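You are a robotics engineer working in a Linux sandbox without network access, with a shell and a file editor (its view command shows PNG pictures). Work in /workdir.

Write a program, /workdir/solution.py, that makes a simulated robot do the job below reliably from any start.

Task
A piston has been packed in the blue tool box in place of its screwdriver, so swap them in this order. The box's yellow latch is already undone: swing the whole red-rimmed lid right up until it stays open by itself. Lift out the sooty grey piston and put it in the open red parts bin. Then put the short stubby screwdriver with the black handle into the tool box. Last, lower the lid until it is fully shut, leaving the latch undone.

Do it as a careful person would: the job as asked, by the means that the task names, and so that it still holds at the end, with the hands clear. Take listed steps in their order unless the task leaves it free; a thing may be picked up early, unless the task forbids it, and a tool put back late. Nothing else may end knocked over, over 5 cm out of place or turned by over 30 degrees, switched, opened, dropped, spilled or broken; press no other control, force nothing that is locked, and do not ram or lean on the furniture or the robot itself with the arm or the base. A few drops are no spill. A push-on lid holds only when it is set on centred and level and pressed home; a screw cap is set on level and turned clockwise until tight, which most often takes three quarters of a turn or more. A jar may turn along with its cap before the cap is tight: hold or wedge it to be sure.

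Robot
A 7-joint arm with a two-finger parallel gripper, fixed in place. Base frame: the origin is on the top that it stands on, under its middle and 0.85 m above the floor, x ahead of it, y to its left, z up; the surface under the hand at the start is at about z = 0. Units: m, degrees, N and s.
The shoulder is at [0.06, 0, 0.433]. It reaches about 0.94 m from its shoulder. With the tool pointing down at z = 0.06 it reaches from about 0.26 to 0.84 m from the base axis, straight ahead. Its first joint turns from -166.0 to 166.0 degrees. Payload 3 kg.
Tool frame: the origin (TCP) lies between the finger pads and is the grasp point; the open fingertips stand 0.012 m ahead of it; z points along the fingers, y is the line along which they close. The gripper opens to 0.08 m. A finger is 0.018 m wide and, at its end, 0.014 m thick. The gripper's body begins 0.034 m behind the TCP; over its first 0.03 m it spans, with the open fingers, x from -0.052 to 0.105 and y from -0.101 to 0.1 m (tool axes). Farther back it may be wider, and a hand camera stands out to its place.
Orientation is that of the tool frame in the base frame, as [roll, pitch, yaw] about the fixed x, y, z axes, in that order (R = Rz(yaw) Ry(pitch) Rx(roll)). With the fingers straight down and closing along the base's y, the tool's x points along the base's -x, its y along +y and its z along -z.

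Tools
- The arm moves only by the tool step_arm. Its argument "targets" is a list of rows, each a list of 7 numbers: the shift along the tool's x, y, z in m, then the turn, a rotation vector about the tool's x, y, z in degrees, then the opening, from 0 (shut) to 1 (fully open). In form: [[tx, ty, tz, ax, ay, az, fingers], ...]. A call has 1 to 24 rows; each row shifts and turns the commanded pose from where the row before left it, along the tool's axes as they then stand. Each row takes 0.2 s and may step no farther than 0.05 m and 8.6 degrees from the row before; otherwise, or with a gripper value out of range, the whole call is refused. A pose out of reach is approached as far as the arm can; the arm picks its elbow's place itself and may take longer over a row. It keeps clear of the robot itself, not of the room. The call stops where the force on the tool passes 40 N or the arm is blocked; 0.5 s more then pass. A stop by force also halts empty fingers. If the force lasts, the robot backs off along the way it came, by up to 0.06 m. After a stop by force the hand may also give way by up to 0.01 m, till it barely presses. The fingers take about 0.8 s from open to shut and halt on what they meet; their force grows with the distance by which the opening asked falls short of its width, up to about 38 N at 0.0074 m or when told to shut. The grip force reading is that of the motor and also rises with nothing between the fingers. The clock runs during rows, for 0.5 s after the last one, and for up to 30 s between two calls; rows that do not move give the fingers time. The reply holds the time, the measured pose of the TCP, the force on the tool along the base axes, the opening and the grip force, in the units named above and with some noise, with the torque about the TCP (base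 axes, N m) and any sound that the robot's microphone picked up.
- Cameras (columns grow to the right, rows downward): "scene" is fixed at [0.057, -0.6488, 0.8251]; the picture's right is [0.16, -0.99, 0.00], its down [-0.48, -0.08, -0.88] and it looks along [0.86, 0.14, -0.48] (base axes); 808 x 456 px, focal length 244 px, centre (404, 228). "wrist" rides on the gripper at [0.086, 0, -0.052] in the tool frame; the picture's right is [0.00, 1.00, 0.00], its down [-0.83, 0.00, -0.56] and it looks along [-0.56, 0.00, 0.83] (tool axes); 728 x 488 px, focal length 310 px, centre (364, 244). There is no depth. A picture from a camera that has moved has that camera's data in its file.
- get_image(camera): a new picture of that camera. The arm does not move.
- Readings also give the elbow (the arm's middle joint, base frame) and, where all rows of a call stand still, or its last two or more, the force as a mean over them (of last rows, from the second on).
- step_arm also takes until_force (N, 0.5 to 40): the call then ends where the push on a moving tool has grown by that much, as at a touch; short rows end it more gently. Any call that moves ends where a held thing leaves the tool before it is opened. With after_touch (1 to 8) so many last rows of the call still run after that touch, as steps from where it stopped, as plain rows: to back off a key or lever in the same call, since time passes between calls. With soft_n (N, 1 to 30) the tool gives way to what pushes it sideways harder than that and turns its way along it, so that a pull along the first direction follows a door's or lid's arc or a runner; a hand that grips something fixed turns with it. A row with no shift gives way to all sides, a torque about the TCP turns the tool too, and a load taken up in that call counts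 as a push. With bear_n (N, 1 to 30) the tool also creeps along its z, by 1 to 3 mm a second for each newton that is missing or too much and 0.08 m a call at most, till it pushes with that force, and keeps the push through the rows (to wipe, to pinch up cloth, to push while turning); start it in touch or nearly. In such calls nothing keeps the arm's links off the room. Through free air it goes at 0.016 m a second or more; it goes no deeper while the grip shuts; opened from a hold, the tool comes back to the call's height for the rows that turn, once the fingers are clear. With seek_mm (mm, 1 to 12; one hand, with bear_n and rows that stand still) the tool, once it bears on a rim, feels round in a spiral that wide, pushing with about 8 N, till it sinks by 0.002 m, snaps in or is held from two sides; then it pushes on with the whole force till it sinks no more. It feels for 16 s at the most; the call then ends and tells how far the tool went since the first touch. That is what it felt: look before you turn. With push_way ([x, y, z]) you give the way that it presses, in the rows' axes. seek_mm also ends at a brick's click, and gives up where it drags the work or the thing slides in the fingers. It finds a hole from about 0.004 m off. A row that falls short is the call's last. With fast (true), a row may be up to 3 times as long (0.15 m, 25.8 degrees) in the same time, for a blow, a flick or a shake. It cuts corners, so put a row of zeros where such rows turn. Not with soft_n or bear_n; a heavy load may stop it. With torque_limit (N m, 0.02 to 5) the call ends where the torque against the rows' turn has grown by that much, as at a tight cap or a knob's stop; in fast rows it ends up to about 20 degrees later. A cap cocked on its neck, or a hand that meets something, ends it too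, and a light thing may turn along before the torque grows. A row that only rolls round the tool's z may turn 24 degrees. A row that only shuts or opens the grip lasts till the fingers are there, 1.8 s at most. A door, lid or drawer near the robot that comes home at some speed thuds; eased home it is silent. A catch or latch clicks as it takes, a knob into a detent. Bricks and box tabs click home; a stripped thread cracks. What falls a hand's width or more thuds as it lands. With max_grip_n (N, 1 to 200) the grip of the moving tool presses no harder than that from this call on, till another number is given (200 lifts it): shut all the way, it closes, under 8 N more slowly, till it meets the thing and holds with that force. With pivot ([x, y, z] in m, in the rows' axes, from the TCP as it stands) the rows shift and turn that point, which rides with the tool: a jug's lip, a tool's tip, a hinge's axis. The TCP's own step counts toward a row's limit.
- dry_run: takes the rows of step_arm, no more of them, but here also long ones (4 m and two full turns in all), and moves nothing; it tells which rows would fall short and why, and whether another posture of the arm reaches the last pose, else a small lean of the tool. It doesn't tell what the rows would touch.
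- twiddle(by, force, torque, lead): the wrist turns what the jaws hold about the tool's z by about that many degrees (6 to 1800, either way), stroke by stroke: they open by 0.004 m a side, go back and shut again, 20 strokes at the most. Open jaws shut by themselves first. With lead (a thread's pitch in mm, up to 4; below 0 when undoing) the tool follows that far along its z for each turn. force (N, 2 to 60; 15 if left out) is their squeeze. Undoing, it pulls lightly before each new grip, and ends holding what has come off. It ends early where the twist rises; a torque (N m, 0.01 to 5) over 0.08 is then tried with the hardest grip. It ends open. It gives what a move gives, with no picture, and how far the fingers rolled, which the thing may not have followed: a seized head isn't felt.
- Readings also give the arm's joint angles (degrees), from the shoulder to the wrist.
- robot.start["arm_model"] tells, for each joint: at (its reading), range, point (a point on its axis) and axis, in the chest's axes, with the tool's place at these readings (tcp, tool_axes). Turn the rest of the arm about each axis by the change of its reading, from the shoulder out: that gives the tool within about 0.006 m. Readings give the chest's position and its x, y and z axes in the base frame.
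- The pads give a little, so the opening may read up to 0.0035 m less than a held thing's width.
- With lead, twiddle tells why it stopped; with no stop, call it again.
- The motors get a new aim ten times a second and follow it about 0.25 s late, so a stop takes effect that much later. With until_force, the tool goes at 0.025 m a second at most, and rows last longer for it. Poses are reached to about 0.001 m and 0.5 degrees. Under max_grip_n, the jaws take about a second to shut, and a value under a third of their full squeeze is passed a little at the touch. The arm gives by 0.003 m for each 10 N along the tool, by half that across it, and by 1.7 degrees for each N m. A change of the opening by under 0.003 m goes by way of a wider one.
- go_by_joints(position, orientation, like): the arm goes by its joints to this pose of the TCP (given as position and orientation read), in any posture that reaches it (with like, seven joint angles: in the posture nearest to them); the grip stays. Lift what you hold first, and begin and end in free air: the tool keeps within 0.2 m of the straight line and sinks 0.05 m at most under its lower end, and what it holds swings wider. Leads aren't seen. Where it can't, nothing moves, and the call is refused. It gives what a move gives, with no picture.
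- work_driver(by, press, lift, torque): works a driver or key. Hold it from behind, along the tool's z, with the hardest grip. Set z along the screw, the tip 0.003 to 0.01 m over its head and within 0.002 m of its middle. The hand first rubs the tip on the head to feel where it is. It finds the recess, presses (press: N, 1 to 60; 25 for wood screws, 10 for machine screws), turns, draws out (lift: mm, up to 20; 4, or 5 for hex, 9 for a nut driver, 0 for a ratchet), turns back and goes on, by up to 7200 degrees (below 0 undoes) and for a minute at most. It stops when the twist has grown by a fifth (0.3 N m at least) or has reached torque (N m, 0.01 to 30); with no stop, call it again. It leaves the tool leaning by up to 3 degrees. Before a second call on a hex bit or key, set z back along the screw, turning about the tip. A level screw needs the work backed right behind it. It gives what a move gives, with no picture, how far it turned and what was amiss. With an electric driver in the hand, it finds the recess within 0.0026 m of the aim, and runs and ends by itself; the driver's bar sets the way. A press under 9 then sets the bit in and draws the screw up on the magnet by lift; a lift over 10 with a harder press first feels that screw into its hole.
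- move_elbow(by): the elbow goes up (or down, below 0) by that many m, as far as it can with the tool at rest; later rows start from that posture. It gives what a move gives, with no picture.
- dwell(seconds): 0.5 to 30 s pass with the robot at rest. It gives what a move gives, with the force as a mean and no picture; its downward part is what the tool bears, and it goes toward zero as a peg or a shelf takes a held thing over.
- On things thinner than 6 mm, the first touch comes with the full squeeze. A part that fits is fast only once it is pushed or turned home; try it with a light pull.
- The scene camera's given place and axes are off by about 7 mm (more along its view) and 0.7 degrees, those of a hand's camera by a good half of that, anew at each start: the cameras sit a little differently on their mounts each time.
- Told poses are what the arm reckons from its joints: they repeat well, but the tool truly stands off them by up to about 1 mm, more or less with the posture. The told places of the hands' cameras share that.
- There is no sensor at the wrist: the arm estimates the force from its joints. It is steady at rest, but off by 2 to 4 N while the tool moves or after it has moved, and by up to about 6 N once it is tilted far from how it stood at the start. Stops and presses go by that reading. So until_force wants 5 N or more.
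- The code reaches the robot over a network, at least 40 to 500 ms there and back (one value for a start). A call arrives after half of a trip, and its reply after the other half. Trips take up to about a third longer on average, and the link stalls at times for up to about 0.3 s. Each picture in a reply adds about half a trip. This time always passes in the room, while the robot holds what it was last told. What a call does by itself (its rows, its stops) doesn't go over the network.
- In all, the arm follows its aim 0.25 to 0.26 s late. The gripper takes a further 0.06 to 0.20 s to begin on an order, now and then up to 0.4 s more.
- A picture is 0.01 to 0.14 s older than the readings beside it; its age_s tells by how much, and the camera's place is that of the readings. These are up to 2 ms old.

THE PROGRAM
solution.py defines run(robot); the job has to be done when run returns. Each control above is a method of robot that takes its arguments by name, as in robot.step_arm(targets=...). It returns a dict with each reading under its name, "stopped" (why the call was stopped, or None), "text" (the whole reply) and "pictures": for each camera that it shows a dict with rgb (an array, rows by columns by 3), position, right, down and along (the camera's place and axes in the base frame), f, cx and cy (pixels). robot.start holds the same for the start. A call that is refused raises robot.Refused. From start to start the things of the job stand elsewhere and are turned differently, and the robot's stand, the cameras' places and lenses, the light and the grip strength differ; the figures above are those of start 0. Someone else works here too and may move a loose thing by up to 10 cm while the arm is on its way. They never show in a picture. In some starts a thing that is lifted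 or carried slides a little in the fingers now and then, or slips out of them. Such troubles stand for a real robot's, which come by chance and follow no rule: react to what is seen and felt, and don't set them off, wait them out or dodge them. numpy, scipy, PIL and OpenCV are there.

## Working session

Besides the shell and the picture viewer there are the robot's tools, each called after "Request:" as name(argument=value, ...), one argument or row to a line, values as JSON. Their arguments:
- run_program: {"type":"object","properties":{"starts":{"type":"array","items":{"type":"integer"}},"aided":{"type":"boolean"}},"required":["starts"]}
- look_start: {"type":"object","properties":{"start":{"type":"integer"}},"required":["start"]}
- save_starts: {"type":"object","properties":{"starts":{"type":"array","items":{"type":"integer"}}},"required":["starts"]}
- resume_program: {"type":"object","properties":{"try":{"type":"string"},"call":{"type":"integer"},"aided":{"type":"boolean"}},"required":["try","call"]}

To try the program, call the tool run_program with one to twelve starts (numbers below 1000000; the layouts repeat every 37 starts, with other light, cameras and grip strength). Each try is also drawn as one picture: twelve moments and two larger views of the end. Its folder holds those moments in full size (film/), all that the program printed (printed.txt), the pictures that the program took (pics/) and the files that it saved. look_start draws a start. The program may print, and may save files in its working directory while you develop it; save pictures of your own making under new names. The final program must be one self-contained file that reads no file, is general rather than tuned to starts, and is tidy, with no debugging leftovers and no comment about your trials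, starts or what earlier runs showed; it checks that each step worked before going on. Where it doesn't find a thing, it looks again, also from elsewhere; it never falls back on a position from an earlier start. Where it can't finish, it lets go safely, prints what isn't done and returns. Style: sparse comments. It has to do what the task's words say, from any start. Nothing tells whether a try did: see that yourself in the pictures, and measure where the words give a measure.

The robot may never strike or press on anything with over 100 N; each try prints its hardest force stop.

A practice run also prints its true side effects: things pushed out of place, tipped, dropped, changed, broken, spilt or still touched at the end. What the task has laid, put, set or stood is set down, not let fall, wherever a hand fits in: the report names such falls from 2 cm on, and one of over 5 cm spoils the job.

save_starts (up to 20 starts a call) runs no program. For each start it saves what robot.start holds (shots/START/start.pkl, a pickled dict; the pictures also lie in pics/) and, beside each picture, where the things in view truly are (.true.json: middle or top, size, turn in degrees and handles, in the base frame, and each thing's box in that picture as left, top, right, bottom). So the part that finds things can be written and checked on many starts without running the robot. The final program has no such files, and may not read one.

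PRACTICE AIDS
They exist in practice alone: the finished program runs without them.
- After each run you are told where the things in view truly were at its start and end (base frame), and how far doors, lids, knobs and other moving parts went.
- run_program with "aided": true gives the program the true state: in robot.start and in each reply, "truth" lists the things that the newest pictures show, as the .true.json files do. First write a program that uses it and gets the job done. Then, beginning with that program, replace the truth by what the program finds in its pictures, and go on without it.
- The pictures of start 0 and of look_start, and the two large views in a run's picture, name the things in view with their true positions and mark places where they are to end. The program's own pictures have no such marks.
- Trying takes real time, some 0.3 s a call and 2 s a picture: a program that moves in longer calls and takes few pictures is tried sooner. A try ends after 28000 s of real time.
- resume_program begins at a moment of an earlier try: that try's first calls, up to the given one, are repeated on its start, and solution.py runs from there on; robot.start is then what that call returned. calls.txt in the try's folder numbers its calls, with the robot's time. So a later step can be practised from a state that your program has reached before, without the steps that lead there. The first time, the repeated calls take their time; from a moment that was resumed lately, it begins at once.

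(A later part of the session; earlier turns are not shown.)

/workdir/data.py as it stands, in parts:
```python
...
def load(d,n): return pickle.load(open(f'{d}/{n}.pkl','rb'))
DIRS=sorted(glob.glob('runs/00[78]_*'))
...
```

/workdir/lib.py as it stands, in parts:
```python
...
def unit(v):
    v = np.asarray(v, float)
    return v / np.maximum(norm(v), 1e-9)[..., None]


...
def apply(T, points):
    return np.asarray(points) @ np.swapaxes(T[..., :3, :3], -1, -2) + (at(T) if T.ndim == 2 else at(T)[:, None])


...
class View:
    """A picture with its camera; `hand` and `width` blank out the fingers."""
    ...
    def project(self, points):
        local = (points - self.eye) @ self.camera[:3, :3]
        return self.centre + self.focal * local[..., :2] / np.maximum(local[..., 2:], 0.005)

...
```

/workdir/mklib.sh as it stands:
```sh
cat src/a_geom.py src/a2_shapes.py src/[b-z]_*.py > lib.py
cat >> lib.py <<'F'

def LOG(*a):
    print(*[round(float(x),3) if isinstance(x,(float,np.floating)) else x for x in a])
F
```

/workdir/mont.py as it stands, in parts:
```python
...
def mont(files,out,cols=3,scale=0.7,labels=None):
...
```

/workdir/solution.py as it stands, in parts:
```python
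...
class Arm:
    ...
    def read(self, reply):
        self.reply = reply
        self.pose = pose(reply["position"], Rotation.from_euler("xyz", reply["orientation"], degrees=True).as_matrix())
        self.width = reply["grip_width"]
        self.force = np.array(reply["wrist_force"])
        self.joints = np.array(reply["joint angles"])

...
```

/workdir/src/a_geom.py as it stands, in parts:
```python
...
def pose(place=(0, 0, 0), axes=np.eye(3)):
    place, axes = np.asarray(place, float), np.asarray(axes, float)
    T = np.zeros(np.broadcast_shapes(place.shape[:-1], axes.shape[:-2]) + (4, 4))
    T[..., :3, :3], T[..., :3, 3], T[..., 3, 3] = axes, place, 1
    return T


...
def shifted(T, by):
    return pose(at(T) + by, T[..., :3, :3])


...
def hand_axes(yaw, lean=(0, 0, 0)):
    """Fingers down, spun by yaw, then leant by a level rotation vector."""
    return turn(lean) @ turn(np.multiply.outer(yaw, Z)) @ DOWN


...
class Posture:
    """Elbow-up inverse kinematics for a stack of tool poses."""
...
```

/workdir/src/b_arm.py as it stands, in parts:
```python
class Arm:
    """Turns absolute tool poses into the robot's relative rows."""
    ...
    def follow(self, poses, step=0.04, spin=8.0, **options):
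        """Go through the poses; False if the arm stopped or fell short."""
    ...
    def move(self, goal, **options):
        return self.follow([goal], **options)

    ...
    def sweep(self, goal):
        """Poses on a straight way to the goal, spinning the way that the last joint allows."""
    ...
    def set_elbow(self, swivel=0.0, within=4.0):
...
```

```bash
cd /workdir && cat src/d_find.py; cat data.py; cat t_find.py
```

```text
# ---------------------------------------------------------------- finding things

def ramp(value, low, high):
    return np.clip((value - low) / (high - low), 0, 1).astype(np.float32)


def yellowness(view):
    return np.minimum(view.rgb[..., 0], view.rgb[..., 1]) / 100 - 0.007 * view.rgb[..., 2]


def redness(view):
    r, g, b = cv2.split(view.logs)
    return ramp(r - g - np.maximum(g - b, 0), 0.12, 0.3)


def blueness(view):
    r, g, b = cv2.split(view.logs)
    return ramp(b - np.maximum(r, g), 0.08, 0.25)


def warmth(view, against=2):
    """Red against blue (or green), which shadows hardly change."""
    red, other = blur(view.rgb[..., 0], 1), blur(view.rgb[..., against], 1)
    return 2 * (red - other) / (red + other + 4)


def within(x, y, x0, x1, y0, y1):
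    return (x > x0) & (x < x1) & (y > y0) & (y < y1)


def contrast(inner, outer):
    outer = outer & ~inner
    return inner / inner.sum() - outer / outer.sum()


def unblocked(view, blockers):
    clear = view.clear.copy()
    for points in blockers:
        clear[cv2.dilate(view.outline(points), disc(2)) > 0] = 0
    return clear


def from_above(views, masks, feature, grid):
    """The mean of a feature over the views that show each place of the grid, and how many do."""
    total = sum(v.sample(feature(v) * m, grid) for v, m in zip(views, masks))
    count = sum(v.sample(m, grid) for v, m in zip(views, masks))
    return total / np.maximum(count, 0.5), count


def scan(grid, layers, half, yaws, count=1, allowed=1.0):
    """The best places and turns of a template, given as (map, kernel function) layers."""
    cell = grid[0, 1, 0] - grid[0, 0, 0]
    patch = level_grid((0, 0), round(half / cell) * cell, cell, 0.0)
    fits = []
    for yaw in yaws:
        x, y, _ = np.moveaxis(patch @ turn(yaw * Z), 2, 0)
        fits.append(sum(cv2.filter2D(image, -1, kernel(x, y).astype(np.float32), borderType=cv2.BORDER_REPLICATE)
                        for image, kernel in layers))
    best, which, found = np.max(fits, 0) * allowed, np.argmax(fits, 0), []
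    for _ in range(count):
        spot = np.unravel_index(best.argmax(), best.shape)
        found.append((flat(*grid[spot][:2], yaws[which[spot]]), best[spot]))
        best[norm(grid - grid[spot]) < 0.04] = -np.inf
    return found


def polyline(*points):
    return list(zip(points, points[1:]))


def rectangle(x0, x1, y0, y1, z):
    return polyline((x0, y0, z), (x1, y0, z), (x1, y1, z), (x0, y1, z), (x0, y0, z))


def silhouette(view, T, points):
    order = cv2.convexHull(view.project(apply(T, points)).astype(np.float32), returnPoints=False)[:, 0]
    return polyline(*points[order], points[order[0]])


class Outline:
    """Scores poses by how much of a thing's edges the pictures show there."""

    def __init__(self, views, masks, edges, T, gap):
        self.parts, self.gap = [], gap
        for view, mask in zip(views, masks):
            ends = np.array(edges(view, T), float)
            way = ends[:, 1] - ends[:, 0]
            run = np.cumsum(norm(way))
            marks = (np.arange(90) + 0.5) / 90 * run[-1]
            index = np.searchsorted(run, marks)
            along = unit(way)[index]
            points = ends[index, 1] - along * (run[index] - marks)[:, None]
            seen = view.sample(mask, apply(T, points)) > 0.99
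            if seen.mean() > 0.25:
                self.parts.append((view, points[seen], along[seen]))
        self.shown = sum(len(part[1]) for part in self.parts) / 90

    def score(self, poses):
        total = np.zeros(len(poses))
        for view, points, along in self.parts:
            pixels = view.project(apply(poses, points))
            across = unit(view.project(apply(poses, points + 1e-3 * along)) - pixels)[..., ::-1] * [1, -1] * self.gap
            step = lookup(view.logs, pixels + across) - lookup(view.logs, pixels - across)
            shade = step.mean(-1)
            total += np.tanh(1.5 * np.abs(shade) + 5 * norm(step - shade[..., None])).sum(1)
        return total / 90 / max(self.shown, 0.7)


def nudge(T, score, reach, twist):
    """The best of the poses slid and turned a little on the level."""
    steps = np.array(list(itertools.product(np.linspace(-1, 1, 7), repeat=3)))
    poses = pose(at(T) + steps * [1, 1, 0] * reach, turn(steps * Z * twist) @ T[:3, :3])
    scores = score(poses) - 1e-6 * norm(steps)
    return poses[scores.argmax()], scores.max()


def fit_edges(views, masks, edges, T, reach=0.008, twist=4.0):
    for scale, gap in ((1, 3.0), (0.5, 2.0), (0.2, 1.5), (0.08, 1.5)):
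        T, score = nudge(T, Outline(views, masks, edges, T, gap).score, reach * scale, twist * scale)
    return T, score


def shut_box_edges(view, T):
    shell = np.vstack([corners((-0.121, -0.066, 0.089), (0.121, 0.073, 0.097)),
                       corners((-0.114, -0.06, 0.1), (0.114, 0.065, 0.122))])
    return (silhouette(view, T, shell) + rectangle(-0.071, -0.011, -0.041, 0.009, 0.124) * 2
            + polyline((-0.046, -0.068, 0.106), (-0.046, -0.116, 0.1), (0.004, -0.116, 0.1), (0.004, -0.068, 0.106)) * 2)


def open_box_edges(view, T):
    hinge_edge = polyline((-0.118, 0.0745, 0.089), (0.118, 0.0745, 0.089))
    return silhouette(view, T, BOX_HULL) + hinge_edge


def bin_edges(view, T):
    (w, n, h), low, post = BIN_SIZE, BIN_FRONT, 0.062
    edges = polyline((-post, -n, low), (-post, -n, h), (-w, -n, h), (-w, n, h), (w, n, h), (w, -n, h),
                     (post, -n, h), (post, -n, low), (-post, -n, low))
    feet = silhouette(view, T, corners((-w + 0.002, -n + 0.002, 0), (w - 0.002, n - 0.002, h)))
    return edges + [(a, b) for a, b in feet if min(a[2], b[2]) < h]


def spot_shut_box(view):
    """A rough pose from the yellow label and latch on the reddish lid."""
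    def marks(x, y):
        return (contrast(within(x, y, -0.071, -0.011, -0.041, 0.009), within(x, y, -0.11, 0.11, -0.06, 0.06))
                + contrast(within(x, y, -0.046, 0.004, -0.125, -0.075), within(x, y, -0.11, 0.07, -0.15, -0.06))) / 2

    def lid(x, y):
        return contrast(within(x, y, -0.12, 0.12, -0.066, 0.07), within(x, y, -0.15, 0.15, -0.1, 0.1))

    grid = level_grid((0.3, 0), 0.8, 0.007, 0.118)
    pink = ramp(view.rgb[..., 0] - view.rgb[..., 1], 15, 55) * ramp(view.rgb[..., 1], 60, 100) / 2
    layers = [(view.sample(yellowness(view) * view.clear, grid), marks), (view.sample(pink * view.clear, grid), lid)]
    shown = cv2.blur(view.sample(view.clear, grid), (21, 21)) > 0.7
    return scan(grid, layers, 0.19, np.arange(0, 360, 7.5), allowed=shown)[0]


def find_shut_box(views):
    masks = [view.clear for view in views]
    guesses = sorted(map(spot_shut_box, views), key=lambda guess: -guess[1])[:2]
    T, score = max((fit_edges(views, masks, shut_box_edges, T, 0.012, 6) for T, _ in guesses), key=lambda fit: fit[1])
    LOG('shut', guesses[0][1], score)
    return T if score > 0.55 and guesses[0][1] > 0.3 else None


def find_open_box(views, near):
    def tub(x, y):
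        return contrast(within(x, y, -0.12, 0.12, -0.063, 0.071), within(x, y, -0.14, 0.14, -0.083, 0.091))

    def lid(x, y):
        return 0.3 * contrast(within(x, y, -0.11, 0.11, 0.08, 0.12), within(x, y, -0.11, 0.11, -0.11, -0.07))

    masks = [view.clear for view in views]
    grid = level_grid(near, 0.32, 0.005, BOX_RIM)
    layers = [(from_above(views, masks, blueness, grid)[0], tub), (from_above(views, masks, redness, grid)[0], lid)]
    (T, match), = scan(grid, layers, 0.18, np.arange(0, 360, 5))
    T, score = fit_edges(views, masks, open_box_edges, T)
    LOG('open', match, score)
    return T if match > 0.6 and score > 0.55 else None


def find_bin(views, near, blockers):
    def footprint(x, y):
        w, n, _ = BIN_SIZE
        return contrast(within(x, y, -w, w, -n, n), within(x, y, -w - 0.02, w + 0.02, -n - 0.02, n + 0.02))

    masks = [unblocked(view, blockers) for view in views]
    grid = level_grid(near, 0.55, 0.005, 0.0)
    red, other = 0, 0
    for view, mask in zip(views, masks):
        colour = cv2.morphologyEx(redness(view), cv2.MORPH_CLOSE, disc(6))
        for z in (0.005, 0.06, 0.12):
            red = red + view.sample(colour * mask, grid + z * Z)
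            other = other + view.sample((1 - colour) * mask, grid + z * Z)
    (T, match), = scan(grid, [(red / (red + 3 * other + 0.5), footprint)], 0.17, np.arange(0, 180, 4))
    fits = [fit_edges(views, masks, bin_edges, T @ flat(0, slide, yaw), 0.012, 6)
            for yaw in (0, 180) for slide in (-0.012, 0.012)]
    T, score = max(fits, key=lambda fit: fit[1])
    LOG('bin', match, *[f[1] for f in fits])
    return T if match > 0.3 and score > 0.4 else None


class Bench:
    """The bench's colour, taken from round the box, against which grey things show."""

    def __init__(self, views, box, blockers):
        grid = level_grid((0, 0), 0.22, 0.005, 0.0)
        ring = apply(box, grid[np.abs(grid[..., 1]) < 0.11])
        self.tone = [np.median(np.concatenate([
            v.sample(warmth(v, against), ring)[v.sample(unblocked(v, blockers), ring) > 0.99] for v in views]))
            for against in (2, 1)]

    def bare(self, view):
        return (np.abs(warmth(view) - self.tone[0]) < 0.11) & (np.abs(warmth(view, 1) - self.tone[1]) < 0.08)

    def greyness(self, view):
        cooler = self.tone[0] - warmth(view)
        return ramp(cooler, 0.02, 0.2) * ramp(cooler, 0.65, 0.42)


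class Silhouette:
    """Scores poses by how well a thing's silhouette goes with the grey in the pictures."""

    def __init__(self, views, masks, greys, parts, T):
        self.parts = []
        grid = level_grid(at(T), 0.09, 0.0015, T[2, 3])
        for view, mask, grey in zip(views, masks, greys):
            drawn = np.max([view.outline(apply(T, part)) for part in parts], 0).astype(np.float32)
            inside = view.sample(blur(drawn, 1), grid)
            seen = view.sample(mask, grid) > 0.99
            share = (inside * seen).sum() / max(inside.sum(), 300)
            if share > 0.5:
                used = (cv2.dilate(inside, disc(7)) > 0.5) & seen
                self.parts.append((view, grey, apply(inv(T), grid[used][::3]), inside[used][::3], share))

    def score(self, poses):
        total, weight = np.zeros(len(poses)), 0.0
        for view, grey, points, inside, share in self.parts:
            values = view.sample(grey, apply(poses, points))
            match = values @ (inside - inside.mean()) / len(inside) / inside.std() / np.hypot(values.std(1), 0.08)
            total, weight = total + share**3 * match, weight + share**3
        return total / max(weight, 0.5)


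def find_grey(thing, views, bench, near, half, floor, blockers, allowed):
    """The likeliest pose of the piston or screwdriver on a level floor, and its score."""
    masks = [unblocked(view, blockers) for view in views]
    greys = [bench.greyness(view) for view in views]
    best = None, 0.0
    for rest, yaws in thing.rests:
        def footprint(x, y):
            inner, outer = (thing.covers(rest, x, y, margin) for margin in (0.0, 0.016))
            outer &= ~thing.covers(rest, x, y, 0.006)
            return inner / inner.sum() - 1.5 * outer / outer.sum()

        grid = level_grid(near, half, 0.0025, floor + rest[2, 3])
        image, count = from_above(views, masks, dict(zip(views, greys)).get, grid)
        image = np.where(count > 0.5, image, 0.15).astype(np.float32)
        for guess, match in scan(grid, [(image, footprint)], thing.radius + 0.016, yaws, 4, allowed(grid)):
            if match < 0.1:
                break
            T = shifted(guess @ rest, floor * Z)
            for scale in (1, 0.4, 0.12):
                T, score = nudge(T, Silhouette(views, masks, greys, thing.parts, T).score, 0.009 * scale, 15 * scale)
            LOG('  grey', *at(T), heading(T[:3, 0]), match, score)
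            if score > best[1]:
                best = T, score
    return best


import pickle,glob,numpy as np
def load(d,n): return pickle.load(open(f'{d}/{n}.pkl','rb'))
DIRS=sorted(glob.glob('runs/00[78]_*'))
def truth(d,views=('v1','v2','v3','v4')):
    T={}
    for v in views:
        for t in load(d,v)['truth']:
            if 'centre' in t: T[t['name']]=t
    return T
def views(d,names,View):
    m=pickle.load(open('mounts.pkl','rb'))[d]
    return [View(x['pic'],x['T'],x['w'],m) for x in (load(d,v) for v in names)]
from lib import *
import lib,time,types
from data import *
L=[]
lib.LOG=lambda *a:L.append(' '.join(f'{x:.2f}' if not isinstance(x,str) else x for x in a))
def err(T,G): 
    if T is None: return None
    e=inv(G)@T;return '(%.1f %.1f %.1f)'%(*(at(e)[:2]*1000),heading(e[:3,0]))
for d in DIRS:
    T=truth(d);G={k:flat(*T[k]['centre'][:2],T[k]['yaw']) for k in('blue tool box','parts bin','stubby screwdriver')}
    vs=views(d,['v1','v2','v3','v4','v5','v6'],View);t=time.time();L.clear()
    B=find_shut_box(vs[:4]);O=find_open_box(vs[4:5],at(B))
    bl=[apply(B,np.vstack([BOX_HULL,corners(*LID_SLAB)]))]
    N=find_bin(vs[:3],at(B),bl)
    bl.append(apply(N,corners((-.075,-.1175,0),BIN_SIZE)))
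    S,s=find_grey(DRIVER,vs[:3],Bench(vs[:4],B,bl),at(B),.55,0,bl,lambda g:norm(g)<1.02)
    P,p=find_grey(PISTON,vs[4:6],Bench(vs[:4],B,bl),at(B),.15,.004,[],lambda g:within(*np.moveaxis(apply(inv(O),g),2,0)[:2],-.1,.1,-.04,.05))
    print(d[-2:],err(S,G['stubby screwdriver']@pose([-.026,0,0])),'%.2f'%s,(apply(inv(O),at(P))*1000).round(1),'%.2f %.1fs'%(p,time.time()-t),' '.join('/'.join(l.split()[5:7]) for l in L[3:]))
```

```bash
cd /workdir && cat solution.py | tail -80; cat tab.py; cat mont.py pk.py; ls runs | tail -20; ls runs/008_*64
```

```text
    def follow(self, poses, step=0.04, spin=8.0, **options):
        """Go through the poses; False if the arm stopped or fell short."""
        rows, ends, last = [], [], self.aim
        for goal in poses:
            shift, twist = at(goal) - at(last), rotvec(last[:3, :3].T @ goal[:3, :3])
            count = int(max(1, np.ceil(norm(shift) / step), np.ceil(norm(twist) / spin)))
            for _ in range(count):
                rows.append([*(shift / count @ last[:3, :3]).tolist(), *(twist / count).tolist(), float(self.fingers)])
                last = pose(at(last) + shift / count, last[:3, :3] @ turn(twist / count))
                ends.append(last)
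        for first in range(0, len(rows), 24):
            self.read(self.robot.step_arm(targets=rows[first:first + 24], **options))
            self.aim = ends[first:first + 24][-1]
            miss = inv(self.aim) @ self.pose
            if (self.reply["stopped"] or "out of reach" in self.reply["text"]
                    or norm(at(miss)) > 0.012 or norm(rotvec(miss[:3, :3])) > 5):
                self.aim = self.pose
                return False
        return True

    def move(self, goal, **options):
        return self.follow([goal], **options)

    def grip(self, opening, **options):
        self.fingers = float(np.clip(opening / FULL_OPENING, 0, 1))
        self.follow([self.aim, self.aim], **options)

    def sweep(self, goal):
        """Poses on a straight way to the goal, spinning the way that the last joint allows."""
        (yaw0, lean0), (yaw1, lean1) = yaw_and_lean(self.aim), yaw_and_lean(goal)
        bearing0, bearing1 = heading(at(self.aim) - SHOULDER), heading(at(goal) - SHOULDER)
        near0, near1 = bearing0 - self.joints[6], bearing1 - Posture(goal).joints[0, 6]
        yaw0, yaw1 = near0 + wrap(yaw0 - near0), near1 + wrap(yaw1 - near1)
        shift = at(goal) - at(self.aim)
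        count = int(max(norm(shift) / 0.038, (abs(yaw1 - yaw0) + norm(lean1 - lean0)) / 7.9)) + 1
        t = np.arange(1, count + 1) / count
        return pose(at(self.aim) + np.outer(t, shift),
                    hand_axes(yaw0 + t * (yaw1 - yaw0), lean0 + np.outer(t, lean1 - lean0)))

    def set_elbow(self, swivel=0.0, within=4.0):
        wanted = Posture(self.aim, swivel).joints[0]
        if np.abs(wanted - self.joints).max() < within:
            return
        angles = Rotation.from_matrix(self.aim[:3, :3]).as_euler("xyz", degrees=True)
        try:
            self.read(self.robot.go_by_joints(position=at(self.aim).tolist(), orientation=angles.tolist(),
                                              like=wanted.tolist()))
        except self.robot.Refused:
            return
        if self.reply["stopped"]:
            self.aim = self.pose


import pickle
def run(robot):
    a=Arm(robot); log=open('log.txt','w')
    def snap(name):
        r=robot.get_image(camera='wrist'); pickle.dump(dict(pic=r['pictures']['wrist'],truth=r.get('truth'),T=a.pose,w=a.width),open(name+'.pkl','wb'))
        print(name,a.reply['clock'],(at(a.pose)-at(a.aim)).round(4),a.joints,Posture(a.aim).joints[0].round(),file=log)
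    def go(T):
        if not a.follow(a.sweep(T)): print('FAIL',a.reply['text'],file=log)
    L=[t for t in robot.start['truth'] if t['name']=='tool box lid'][0]
    B=flat(*L['centre'][:2],heading(-np.array(L['axis'])))@flat(0,-.004,0)
    b=heading(at(B)); F=flat(0,0,b); r=norm(at(B))
    go(F@pose([r,0,.36],hand_axes(0,[0,25,0]))); snap('v1')
    go(F@pose([.68,.08,.32],hand_axes(0,[0,12,0]))); snap('v2')
    go(F@pose([.75,-.02,.32],hand_axes(90,[-12,0,0]))); snap('v3')
    go(B@pose([-.02,-.04,.25],hand_axes(90,[-12,0,0]))); a.set_elbow(); snap('v4')
    H=pose([0,.073,.089]); G=pose([-.021,-.1,.101],hand_axes(90,[48,0,0]))
    arc=lambda d:B@H@pose(axes=turn([-d,0,0]))@inv(H)@G
    back=pose([0,0,-.05])
    go(arc(0)@back); a.move(arc(0),step=.015); a.grip(0,max_grip_n=12)
    print(a.follow([arc(d) for d in np.linspace(0,98,25)[1:]]),a.joints,a.force,a.width,file=log)
    a.grip(.08); a.move(a.aim@back)
    go(B@pose([0,0,.3],hand_axes(90,[-20,0,0]))); snap('v5')
    go(B@pose([0,-.006,.16],hand_axes(90,[-5,0,0]))); snap('v6')
    go(B@pose([0,0,.32],hand_axes(90,[-20,0,0])))
    go(arc(100)@back); snap('v7'); a.move(arc(100),step=.015); a.grip(0)
    print(a.follow([arc(d) for d in np.linspace(100,0.5,25)[1:]]),a.joints,a.force,a.width,a.reply['text'],file=log)
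    a.grip(.08); a.move(a.aim@back)
import json,pickle,glob,numpy as np
for s in range(37):
    d=pickle.load(open(f'shots/{s}/start.pkl','rb'))
    T={}
    for c in('scene','wrist'):
        for t in json.load(open(f'shots/{s}/pics/000_{c}.true.json'))['things']: T[t['name']]=t
    l=T['tool box lid'];b=T.get('parts bin');sd=T.get('stubby screwdriver')
    print(s,np.round(d['position'],2),'lid',l['centre'][:2],l['axis'][:2],'bin',b and (b['top'][:2],b['yaw']),'sd',sd and (sd['handles'][0][:2],sd['yaw'],round(np.hypot(sd['handles'][0][0]-.06,sd['handles'][0][1]),3).item()))
import sys,cv2,numpy as np
def mont(files,out,cols=3,scale=0.7,labels=None):
    ims=[cv2.imread(f) if isinstance(f,str) else f for f in files]
    ims=[cv2.resize(i,None,fx=scale,fy=scale,interpolation=cv2.INTER_AREA if scale<1 else cv2.INTER_CUBIC) for i in ims]
    h=max(i.shape[0] for i in ims);w=max(i.shape[1] for i in ims)
    rows=-(-len(ims)//cols)
    M=np.zeros((rows*h,cols*w,3),np.uint8)
    for k,i in enumerate(ims):
        i=i.copy()
        lab=labels[k] if labels else (files[k][-28:] if isinstance(files[k],str) else str(k))
        cv2.putText(i,str(lab),(3,14),0,0.5,(0,255,255),1)
        M[k//cols*h:k//cols*h+i.shape[0],k%cols*w:k%cols*w+i.shape[1]]=i
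    cv2.imwrite(out,M)
if __name__=='__main__':
    mont(sys.argv[4:],sys.argv[1],int(sys.argv[2]),float(sys.argv[3]))
import sys,pickle,cv2
from mont import mont
d=sys.argv[1];cols=int(sys.argv[2]);sc=float(sys.argv[3]);names=sys.argv[4:]
mont([pickle.load(open(f'{d}/{n}.pkl','rb'))['pic']['rgb'][:,:,::-1].copy() for n in names],'v/m1.png',cols,sc,names)
003_start5
004_start25
005_start25
006_start25
007_start37
007_start39
007_start67
008_start38
008_start49
008_start50
008_start51
008_start53
008_start61
008_start64
008_start65
008_start66
008_start70
008_start71
008_start73
calls.txt
film
film.png
log.txt
pics
printed.txt
solution.py
v1.pkl
v2.pkl
v3.pkl
v4.pkl
v5.pkl
v6.pkl
v7.pkl
```

```bash
cd /workdir && python -c "
import json,glob
d=json.load(open(glob.glob('shots/0/pics/*scene.true.json')[0]))
print(type(d)); 
for t in (d if isinstance(d,list) else d.values()): print(t)
" | cut -c1-330; python tab.py
```

```text
<class 'dict'>
0.0
[{'name': 'tool box lid', 'centre': [0.45, 0.004, 0.096], 'handles': [[0.54, -0.063, 0.094]], 'moves': 'turns', 'axis': [-1.0, 0.0, 0.0], 'pivot': [0.45, 0.073, 0.089], 'now': -0.0, 'shut_open': [0.0, 100.0], 'box': [168, 314, 266, 392]}, {'name': 'parts bin', 'top': [0.749, 0.263, 0.004], 'size': [0.136, 0.221], 'yaw': -87.0}, 
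0 [0.39 0.33 0.46] lid [0.45, 0.004] [-1.0, 0.0] bin ([0.749, 0.263], -87.0) sd ([0.889, 0.112], 158.0, 0.837)
1 [ 0.34 -0.26  0.46] lid [0.55, 0.004] [-1.0, 0.0] bin ([0.815, 0.221], -73.0) sd ([0.817, -0.013], -97.0, 0.757)
2 [0.28 0.25 0.4 ] lid [0.6, 0.004] [-1.0, 0.0] bin None sd ([0.818, 0.062], 139.0, 0.761)
3 [ 0.42 -0.24  0.41] lid [0.55, 0.004] [-1.0, 0.0] bin None sd ([0.808, -0.092], 113.0, 0.754)
4 [ 0.43 -0.07  0.38] lid [0.55, 0.004] [-1.0, 0.0] bin None sd ([0.892, -0.112], 150.0, 0.84)
5 [ 0.42 -0.05  0.41] lid [0.45, 0.004] [-1.0, 0.0] bin ([0.753, 0.176], -93.0) sd ([0.866, 0.0], 45.0, 0.806)
6 [0.4  0.28 0.42] lid [0.45, 0.004] [-1.0, 0.0] bin ([0.682, 0.171], -85.0) sd ([0.852, 0.031], 169.0, 0.793)
7 [0.42 0.25 0.37] lid [0.55, 0.004] [-1.0, 0.0] bin None sd ([0.786, 0.011], -93.0, 0.726)
8 [ 0.42 -0.24  0.42] lid [0.55, 0.004] [-1.0, 0.0] bin None sd ([0.744, -0.1], 131.0, 0.691)
9 [ 0.38 -0.3   0.39] lid [0.45, 0.004] [-1.0, 0.0] bin None sd ([0.864, -0.005], 33.0, 0.804)
10 [ 0.44 -0.28  0.45] lid [0.45, 0.004] [-1.0, 0.0] bin None sd ([0.878, -0.025], 110.0, 0.818)
11 [ 0.38 -0.31  0.39] lid [0.45, 0.004] [-1.0, 0.0] bin None sd ([0.877, -0.033], -155.0, 0.818)
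12 [ 0.44 -0.11  0.4 ] lid [0.55, 0.004] [-1.0, 0.0] bin None sd ([0.911, -0.077], 141.0, 0.854)
13 [0.41 0.13 0.44] lid [0.45, 0.004] [-1.0, 0.0] bin None sd None
14 [ 0.49 -0.01  0.41] lid [0.55, 0.004] [-1.0, 0.0] bin None sd ([0.883, 0.013], -83.0, 0.823)
15 [ 0.46 -0.16  0.39] lid [0.45, 0.004] [-1.0, 0.0] bin ([0.704, 0.153], -3.0) sd ([0.841, -0.02], 101.0, 0.781)
16 [0.42 0.24 0.36] lid [0.55, 0.004] [-1.0, 0.0] bin None sd ([0.857, 0.115], -96.0, 0.805)
17 [0.37 0.32 0.37] lid [0.55, 0.004] [-1.0, 0.0] bin None sd ([0.853, -0.016], -9.0, 0.793)
18 [0.45 0.06 0.46] lid [0.45, 0.004] [-1.0, 0.0] bin ([0.659, 0.217], -16.0) sd ([0.902, 0.117], 147.0, 0.85)
19 [ 0.38 -0.3   0.39] lid [0.55, 0.004] [-1.0, 0.0] bin ([0.72, 0.27], 0.0) sd ([0.894, -0.02], -149.0, 0.834)
20 [ 0.4  -0.3   0.36] lid [0.55, 0.004] [-1.0, 0.0] bin ([0.72, 0.27], 0.0) sd ([0.811, -0.106], 101.0, 0.758)
21 [0.47 0.13 0.45] lid [0.45, 0.004] [-1.0, 0.0] bin ([0.734, 0.207], -47.0) sd ([0.877, -0.083], -148.0, 0.821)
22 [0.43 0.23 0.44] lid [0.45, 0.004] [-1.0, 0.0] bin ([0.687, 0.198], -70.0) sd ([0.884, 0.008], 112.0, 0.824)
23 [ 0.42 -0.12  0.43] lid [0.55, 0.004] [-1.0, 0.0] bin None sd ([0.918, -0.025], 162.0, 0.858)
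24 [ 0.45 -0.03  0.37] lid [0.6, 0.004] [-1.0, 0.0] bin None sd ([0.814, -0.07], 175.0, 0.757)
25 [ 0.37 -0.32  0.42] lid [0.45, 0.004] [-1.0, 0.0] bin None sd ([0.884, -0.05], 165.0, 0.826)
26 [0.41 0.3  0.36] lid [0.55, 0.004] [-1.0, 0.0] bin None sd ([0.733, -0.015], -22.0, 0.673)
27 [0.45 0.32 0.38] lid [0.55, 0.004] [-1.0, 0.0] bin None sd ([0.833, 0.049], 51.0, 0.775)
28 [ 0.46 -0.15  0.42] lid [0.55, 0.004] [-1.0, 0.0] bin None sd ([0.706, -0.019], 5.0, 0.646)
29 [ 0.37 -0.31  0.46] lid [0.55, 0.004] [-1.0, 0.0] bin ([0.853, 0.185], -5.0) sd ([0.719, 0.169], -173.0, 0.68)
30 [ 0.14 -0.41  0.39] lid [0.392, -0.386] [-0.71, 0.71] bin None sd ([0.586, -0.687], 23.0, 0.865)
31 [0.37 0.17 0.43] lid [0.55, 0.004] [-1.0, 0.0] bin None sd ([0.878, -0.011], -124.0, 0.818)
32 [0.36 0.27 0.42] lid [0.45, 0.004] [-1.0, 0.0] bin None sd ([0.848, 0.134], -116.0, 0.799)
33 [ 0.41 -0.26  0.47] lid [0.45, 0.004] [-1.0, 0.0] bin ([0.62, 0.27], 0.0) sd ([0.822, 0.233], -158.0, 0.797)
34 [ 0.42 -0.12  0.4 ] lid [0.45, 0.004] [-1.0, 0.0] bin None sd ([0.889, -0.08], -28.0, 0.833)
35 [0.44 0.22 0.43] lid [0.55, 0.004] [-1.0, 0.0] bin None sd ([0.743, 0.022], 1.0, 0.683)
36 [0.42 0.04 0.43] lid [0.55, 0.004] [-1.0, 0.0] bin None sd ([0.779, 0.087], -1.0, 0.724)
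```

```bash
cd /workdir && python pk.py runs/008_start64 3 0.7 v1 v2 v3 v4 v5 v6; python -c "
from data import *
for t in load(DIRS[0],'v2')['truth']: print(t)
"
```

```text
{'name': 'tool box lid', 'centre': [0.45, 0.004, 0.096], 'handles': [[0.54, -0.063, 0.094]], 'moves': 'turns', 'axis': [-1.0, 0.0, 0.0], 'pivot': [0.45, 0.073, 0.089], 'now': -0.0, 'shut_open': [0.0, 100.0]}
{'name': 'parts bin', 'top': [0.749, 0.263, 0.004], 'size': [0.136, 0.221], 'yaw': -87.0}
{'name': 'stubby screwdriver', 'centre': [0.865, 0.122, 0.017], 'size': [0.095, 0.036, 0.033], 'yaw': 158.0, 'tilt': 0, 'foot_top_z': [0.0, 0.033], 'handles': [[0.889, 0.112, 0.016]]}
{'name': 'right red clip', 'centre': [0.524, -0.066, 0.104], 'handles': [[0.524, -0.066, 0.111]], 'moves': 'turns', 'axis': [1.0, 0.0, 0.0], 'pivot': [0.524, -0.066, 0.095], 'now': -0.0, 'shut_open': [0.0, 80.0]}
{'name': 'clear organiser cover', 'centre': [0.451, 0.004, 0.118], 'handles': [[0.5, 0.019, 0.131]], 'moves': 'turns', 'axis': [-1.0, 0.0, 0.0], 'pivot': [0.45, 0.068, 0.099], 'now': -0.0, 'shut_open': [0.0, 85.0]}
{'name': 'left red clip', 'centre': [0.474, -0.066, 0.104], 'handles': [[0.474, -0.066, 0.111]], 'moves': 'turns', 'axis': [1.0, 0.0, 0.0], 'pivot': [0.474, -0.066, 0.095], 'now': -0.0, 'shut_open': [0.0, 80.0]}
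{'name': 'parts bin', 'centre': [0.749, 0.263, 0.063], 'size': [0.15, 0.235, 0.125], 'yaw': -87.0, 'tilt': 0, 'foot_top_z': [0.0, 0.125], 'handles': [[0.635, 0.257, 0.065]]}
{'name': 'lid', 'centre': [0.78, 0.41, 0.236], 'size': [0.035, 0.035, 0.022], 'yaw': 10.0, 'tilt': 0, 'foot_top_z': [0.225, 0.247]}
{'name': 'open grease tin', 'centre': [0.49, 0.16, 0.018], 'size': [0.08, 0.08, 0.036], 'yaw': 0.0, 'tilt': 0, 'foot_top_z': [0.0, 0.036]}
{'name': 'yellow latch', 'centre': [0.429, -0.093, 0.102], 'handles': [[0.429, -0.112, 0.099]], 'moves': 'turns', 'axis': [-1.0, 0.0, 0.0], 'pivot': [0.429, -0.069, 0.104], 'now': 79.8, 'shut_open': [0.0, 80.0]}
{'name': 'blue tool box', 'centre': [0.45, 0.0, 0.044], 'size': [0.24, 0.137, 0.088], 'yaw': 0.0, 'tilt': 0, 'foot_top_z': [0.0, 0.088]}
{'name': 'cleaner bottle', 'centre': [0.78, 0.41, 0.122], 'size': [0.076, 0.076, 0.243], 'yaw': 10.0, 'tilt': 0, 'foot_top_z': [0.0, 0.243]}
{'name': 'new air filter', 'centre': [0.35, 0.15, 0.027], 'size': [0.122, 0.044, 0.054], 'yaw': 4.0, 'tilt': 0, 'foot_top_z': [0.0, 0.054]}
```

View /workdir/v/m1.png

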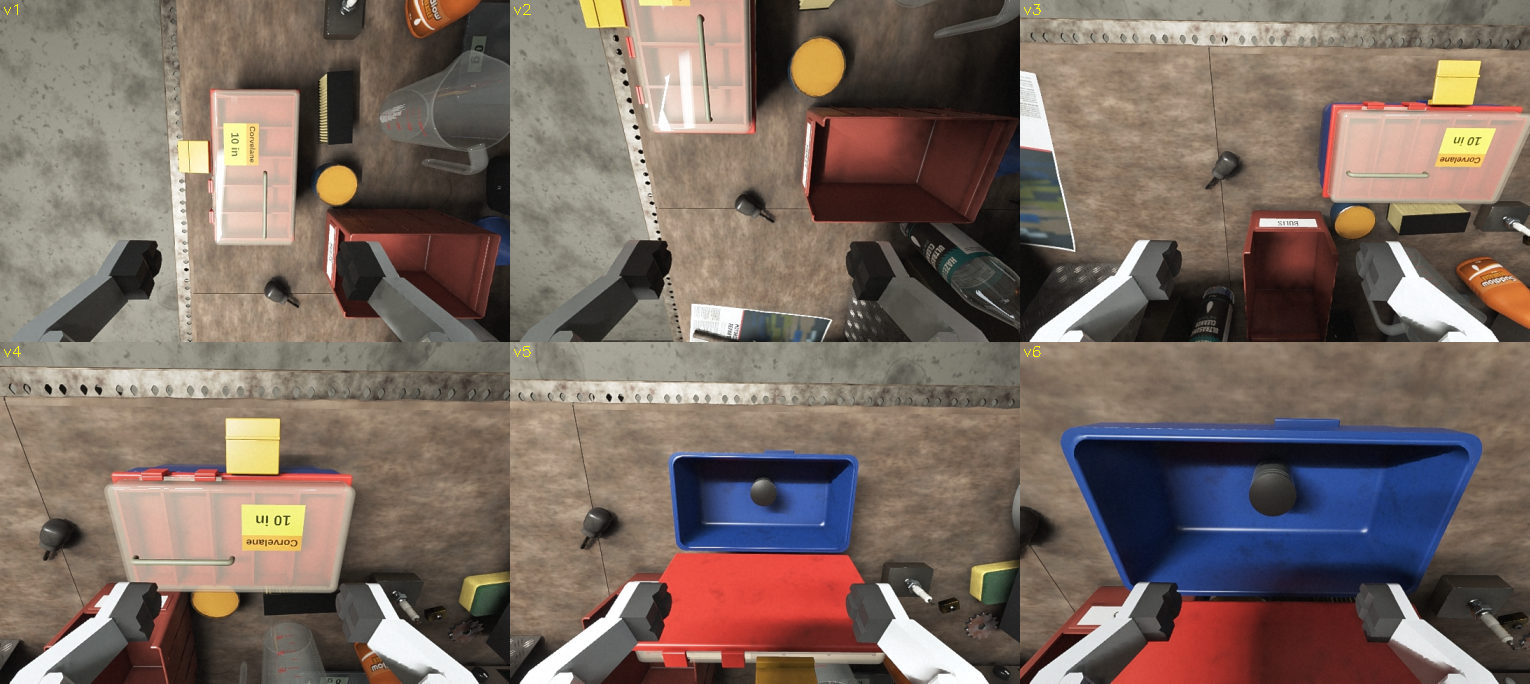

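```bash
cd /workdir && ls runs/00[1-6]*/ | head -80; cat handv.py | head -30; ls runs/008_start64/film
```

```text
runs/003_start5/:
calls.txt
far.pkl
film
film.png
front.pkl
front2.pkl
pics
printed.txt
s.pkl
s2.pkl
solution.py
top.pkl

runs/004_start25/:
at.pkl
calls.txt
film
film.png
grip.pkl
pics
pre.pkl
printed.txt
solution.py

runs/005_start25/:
at.pkl
calls.txt
film
film.png
grip.pkl
hand0.pkl
hand1.pkl
hand2.pkl
in1.pkl
in2.pkl
open.pkl
pics
pre.pkl
printed.txt
solution.py

runs/006_start25/:
bin0.pkl
bin1.pkl
bin2.pkl
bin3.pkl
calls.txt
film
film.png
hand0.pkl
hand1.pkl
hand2.pkl
hand3.pkl
pics
printed.txt
sd0.pkl
sd1.pkl
solution.py
import pickle,cv2,numpy as np
from mont import mont
def proj(pic,P):
    d=P-np.array(pic['position']);z=d@np.array(pic['along'])
    return np.stack([pic['cx']+pic['f']*(d@np.array(pic['right']))/z,pic['cy']+pic['f']*(d@np.array(pic['down']))/z],-1)
ims=[]
for k in range(4):
    d=pickle.load(open(f'runs/006_start25/hand{k}.pkl','rb'));pic=d['pic']
    s=0.0004
    u,v=np.meshgrid(np.arange(-.14,.14,s),np.arange(-.26,.03,s))
    ax=0 if k%2==0 else 1
    P=d['p']+u[...,None]*d['R'][:,ax]+v[...,None]*d['R'][:,2]
    q=(proj(pic,P)-.5).astype(np.float32)
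    im=cv2.remap(pic['rgb'][:,:,::-1].copy(),q[...,0],q[...,1],cv2.INTER_CUBIC)
    im=(255*(im/255.)**0.7).astype(np.uint8)
    for x in np.arange(-14,15,2):
        c=int((x/100+.14)/s);im[::4,min(c,im.shape[1]-1)]=(0,255,0);cv2.putText(im,str(x),(c,im.shape[0]-5),0,.4,(0,255,255))
    for x in np.arange(-26,3,2):
        c=int((x/100+.26)/s);im[c,::4]=(0,255,0);cv2.putText(im,str(x),(2,c),0,.4,(0,255,255))
    ims.append(im); print(d['R'].T@(pic['position']-d['p']))
mont(ims,'v/m2.png',2,1)
00_0s.png
01_5s.png
02_12s.png
03_12s.png
04_19s.png
05_25s.png
06_30s.png
07_35s.png
08_41s.png
09_41s.png
10_47s.png
11_50s.png
```

```bash
cd /workdir && cat src/a_geom.py src/b_arm.py > solution.py && cat >> solution.py <<'F'
import pickle
def run(robot):
    a=Arm(robot); log=open('log.txt','w')
    def snap(name,sw):
        r=robot.get_image(camera='scene'); pickle.dump(dict(pic=r['pictures']['scene'],T=a.pose,w=a.width,sw=sw,q=a.joints,model=robot.start['arm_model']),open(name+'.pkl','wb'))
        print(name,a.joints,Posture(a.aim,sw).joints[0].round(),file=log)
    def go(T):
        if not a.follow(a.sweep(T)): print('FAIL',a.reply['text'],file=log)
    go(pose([.42,-.3,.45],hand_axes(0)))
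    go(pose([.42,-.58,.38],hand_axes(-30))); a.set_elbow(0); snap('w0',0)
    a.set_elbow(50); snap('w1',50)
    a.move(shifted(a.aim,-.15*Z)); snap('w2',50)
    a.set_elbow(-50); snap('w3',-50)
    a.move(shifted(a.aim,.15*Z)); snap('w4',-50)
    a.set_elbow(0)
    go(pose([.3,-.72,.3],hand_axes(0))); a.set_elbow(0); snap('w5',0)
F
```

```text
(no output)
```

Request:
run_program(
  starts=[25],
  aided=true,
)

```text
start 25: the program ran to its end; ended at 23 s after 15 calls; force stops 0; side effects: none; picture: runs/009_start25/film.png
truly, at the start (base frame, m): tool box lid middle [0.45, 0.004, 0.096], turned to -0.0 degrees (shut 0.0, open 100.0); stubby screwdriver middle [0.859, -0.043, 0.017], turned 165.0 degrees; yellow latch middle [0.429, -0.093, 0.102], turned to 79.8 degrees (shut 0.0, open 80.0); left red clip middle [0.474, -0.066, 0.104], turned to -0.0 degrees (shut 0.0, open 80.0); right red clip middle [0.524, -0.066, 0.104], turned to -0.0 degrees (shut 0.0, open 80.0)
truly, at the end (base frame, m): tool box lid middle [0.45, 0.004, 0.096], turned to -0.0 degrees (shut 0.0, open 100.0); stubby screwdriver middle [0.859, -0.043, 0.017], turned 165.0 degrees
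truly, parts that move: tool box lid turns from 0 (shut) to 100 (open) degrees: -0 at the start, -0 to -0 on the way, -0 at the end; yellow latch turns from 0 (shut) to 80 (open) degrees: 79.8 at the start, 79.8 to 79.8 on the way, 79.8 at the end; left red clip turns from 0 (shut) to 80 (open) degrees: -0 at the start, -0 to -0 on the way, -0 at the end; right red clip turns from 0 (shut) to 80 (open) degrees: -0 at the start, -0 to -0 on the way, -0 at the end
```

```bash
cd /workdir && cat runs/009_start25/log.txt && cat > t_arm.py <<'F'
from lib import *
import pickle
from mont import mont
ims=[]
for k in range(6):
    d=pickle.load(open(f'runs/009_start25/w{k}.pkl','rb'));v=View(d['pic']);T=d['T']
    sws=np.arange(-90,90,1.);P=Posture(np.repeat(T[None],len(sws),0),sws);sw=sws[np.abs(P.joints-d['q']).max(1).argmin()];print(sw)
    P=Posture(T,sw);w,f,ax=P.wrist[0],P.forearm[0],P.wrist_axis[0]
    S=[(w+.0*ax,.055),(w+.08*ax,.052),(w+.095*ax-.05*f,.035),(w+.085*ax-.11*f,.035),(w+.05*ax-.18*f,.05),(w-.22*f,.06),(apply(T,[0,0,-.245]),.047),(apply(T,[0,0,-.15]),.047)]
    c=v.project(w);s=4;h=62
    M=np.array([[s,0,-(c[0]-h)*s],[0,s,-(c[1]-h)*s]])
    im=cv2.warpAffine(d['pic']['rgb'][:,:,::-1].copy(),M,(2*h*s,2*h*s),flags=cv2.INTER_CUBIC)
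    for p,r in S:
        rng=np.random.default_rng(0);u=unit(rng.normal(size=(2000,3)))
        q=v.project(p+r*u)@M[:,:2].T+M[:,2]
        cv2.polylines(im,[cv2.convexHull(q.astype(np.int32))],True,(0,255,0),1)
    ims.append(im)
mont(ims,'v/m1.png',3,1)
F
sh mklib.sh; python t_arm.py
```

```text
w0 [-57.   26.1  -1.4  89.8   0.7  64.1 -28.7] [-58.  26.   0.  90.   0.  64. -28.]
w1 [-107.1   48.3   68.7   87.   -45.5   76.4   -4. ] [-108.   51.   72.   87.  -49.   78.   -2.]
w2 [-103.8   57.8   59.5   91.9  -54.3   63.4    0.3] [-105.   60.   62.   92.  -58.   65.    2.]
w3 [-12.4  57.6 -59.3  92.2  54.6  63.  -57. ] [-11.  60. -62.  92.  58.  65. -58.]
w4 [ -9.2  47.5 -68.3  87.5  45.1  75.7 -52.5] [ -8.  51. -72.  87.  49.  78. -54.]
w5 [-71.8  47.    0.4  66.8  -0.2  66.5 -71.6] [-72.  47.   0.  67.  -0.  66. -72.]
-1.0
46.0
47.0
-47.0
-45.0
0.0
```

View /workdir/v/m1.png

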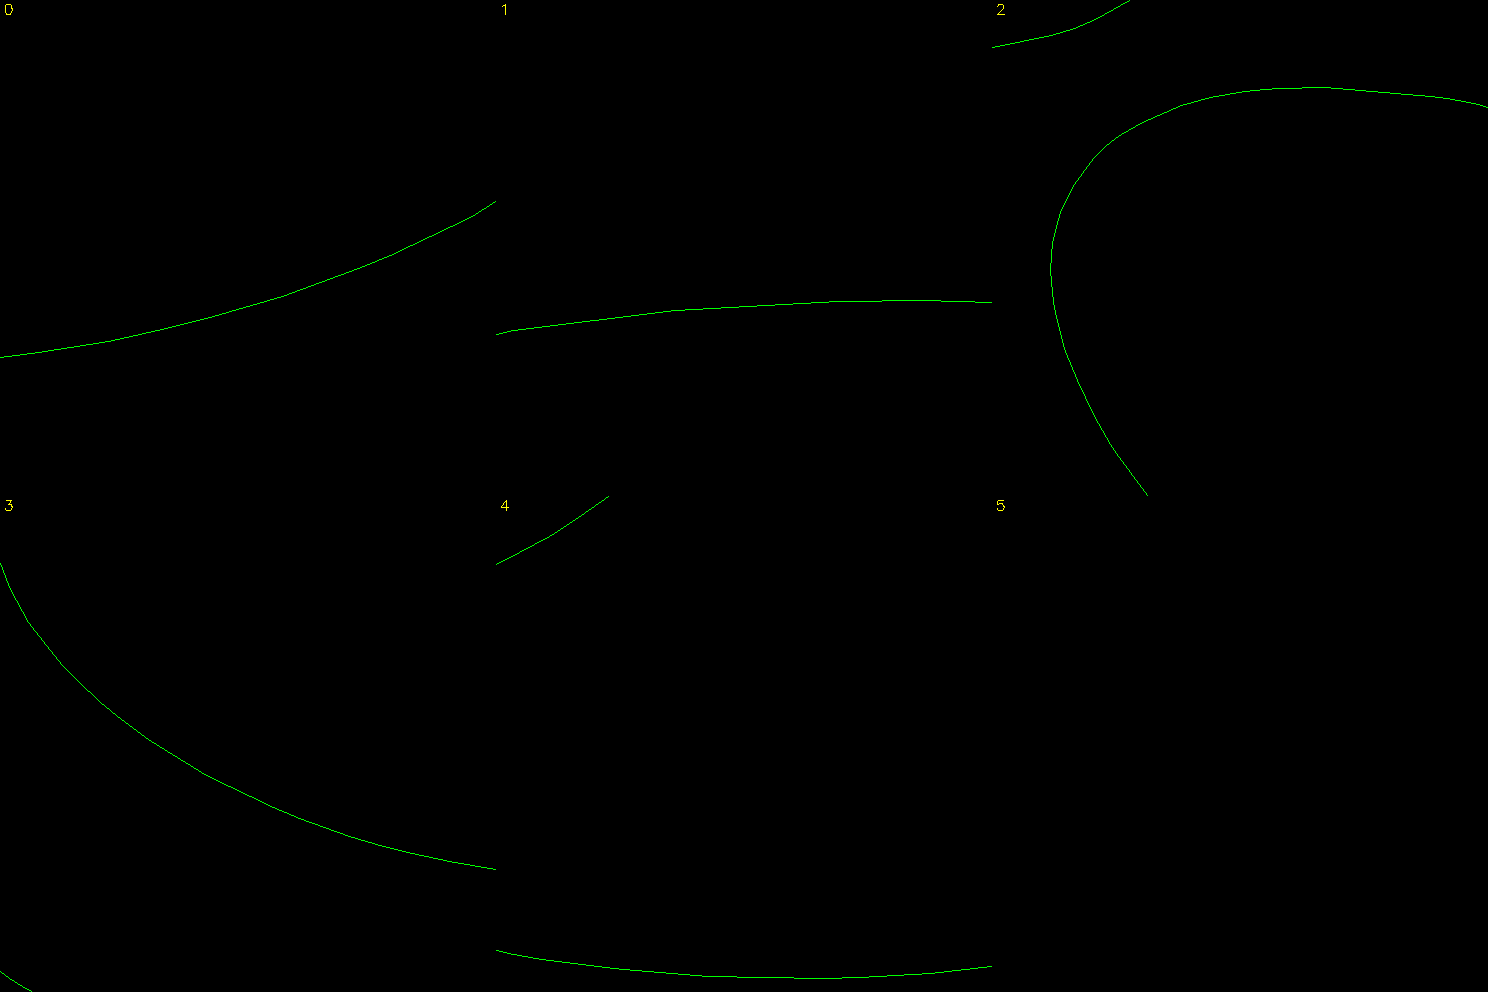

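```bash
cd /workdir && python -c "
import pickle,numpy as np
for s in range(37):
    p=pickle.load(open(f'shots/{s}/start.pkl','rb'))['pictures']['scene'];print(s,np.round(p['position'],2),np.round(p['along'],2),round(p['f']),end=' | ')
for k in range(4): print(pickle.load(open(f'runs/006_start25/hand{k}.pkl','rb'))['p'])
"
```

```text
0 [ 0.06 -0.65  0.83] [ 0.86  0.14 -0.48] 244 | 1 [ 0.22 -0.64  0.66] [ 0.42  0.64 -0.64] 315 | 2 [ 0.05 -0.64  0.67] [ 0.09  0.9  -0.43] 361 | 3 [ 0.22 -0.64  0.67] [ 0.21  0.9  -0.37] 294 | 4 [ 0.22 -0.65  0.66] [ 0.46  0.49 -0.74] 290 | 5 [ 0.05 -0.65  0.82] [ 0.6   0.13 -0.79] 282 | 6 [ 0.05 -0.49  0.82] [ 0.03  0.73 -0.69] 366 | 7 [ 0.22 -0.64  0.83] [ 0.4   0.8  -0.44] 303 | 8 [ 0.22 -0.64  0.66] [ 0.4   0.65 -0.64] 291 | 9 [ 0.06 -0.5   0.66] [ 0.67  0.06 -0.74] 351 | 10 [ 0.05 -0.64  0.82] [-0.02  0.79 -0.62] 290 | 11 [ 0.05 -0.49  0.66] [ 0.06  0.75 -0.66] 282 | 12 [ 0.4  -0.65  0.66] [ 0.62  0.61 -0.5 ] 344 | 13 [ 0.05 -0.64  0.82] [ 0.08  0.86 -0.5 ] 302 | 14 [ 0.05 -0.64  0.66] [-0.26  0.75 -0.61] 244 | 15 [ 0.41 -0.65  0.66] [ 0.71  0.43 -0.56] 284 | 16 [ 0.23 -0.5   0.66] [ 0.75  0.32 -0.58] 277 | 17 [ 0.06 -0.65  0.82] [ 0.82  0.26 -0.5 ] 285 | 18 [ 0.06 -0.65  0.82] [ 0.67  0.19 -0.72] 281 | 19 [ 0.4  -0.65  0.66] [ 0.58  0.57 -0.58] 327 | 20 [ 0.41 -0.65  0.66] [ 0.63  0.31 -0.71] 266 | 21 [ 0.05 -0.64  0.83] [ 0.41  0.83 -0.38] 273 | 22 [ 0.06 -0.65  0.67] [ 0.89  0.24 -0.39] 269 | 23 [ 0.07 -0.65  0.66] [ 0.77  0.08 -0.63] 284 | 24 [ 0.05 -0.64  0.67] [ 0.07  0.95 -0.3 ] 282 | 25 [ 0.05 -0.49  0.66] [ 0.35  0.77 -0.53] 367 | 26 [ 0.05 -0.64  0.67] [ 0.57  0.77 -0.28] 336 | 27 [ 0.06 -0.64  0.82] [ 0.65  0.44 -0.62] 285 | 28 [ 0.05 -0.65  0.66] [ 0.51  0.55 -0.66] 273 | 29 [ 0.4  -0.64  0.66] [-0.22  0.78 -0.59] 328 | 30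 [ 0.22 -0.64  0.66] [ 0.04  0.68 -0.73] 244 | 31 [ 0.22 -0.64  0.67] [-0.29  0.86 -0.42] 252 | 32 [ 0.05 -0.64  0.83] [ 0.27  0.84 -0.46] 379 | 33 [ 0.4  -0.64  0.67] [ 0.08  0.93 -0.35] 345 | 34 [ 0.4  -0.64  0.66] [ 0.06  0.66 -0.75] 286 | 35 [ 0.22 -0.64  0.83] [-0.17  0.93 -0.33] 266 | 36 [ 0.22 -0.65  0.82] [ 0.53  0.51 -0.68] 336 | [ 0.2931 -0.2424  0.5538]
[ 0.2939 -0.2421  0.5541]
[ 0.2933 -0.2427  0.5538]
[ 0.2938 -0.2423  0.5536]
```

```bash
cd /workdir && python - <<'F'
s=open('solution.py').read()
s=s[:s.index("    go(pose([.42,-.3,.45]")]+'''    go(pose([.45,-.3,.3],hand_axes(0))); a.set_elbow(0); snap('w0',0)
    a.set_elbow(50); snap('w1',50)
    a.set_elbow(-50); snap('w2',-50)
    go(pose([.45,-.33,.3],hand_axes(-60,[-20,0,0]))); snap('w3',0)
    a.set_elbow(0)
    go(pose([.4,-.38,.28],hand_axes(0))); a.set_elbow(-70); snap('w4',0)
    a.set_elbow(0)
    go(pose([.45,-.2,.4],hand_axes(0,[50,0,0]))); a.set_elbow(0); snap('w5',0)
'''
open('solution.py','w').write(s)
F
sed -i 's/009_start25/010_start33/; s/s=4;h=62/s=2;h=125/' t_arm.py
```

```text
(no output)
```

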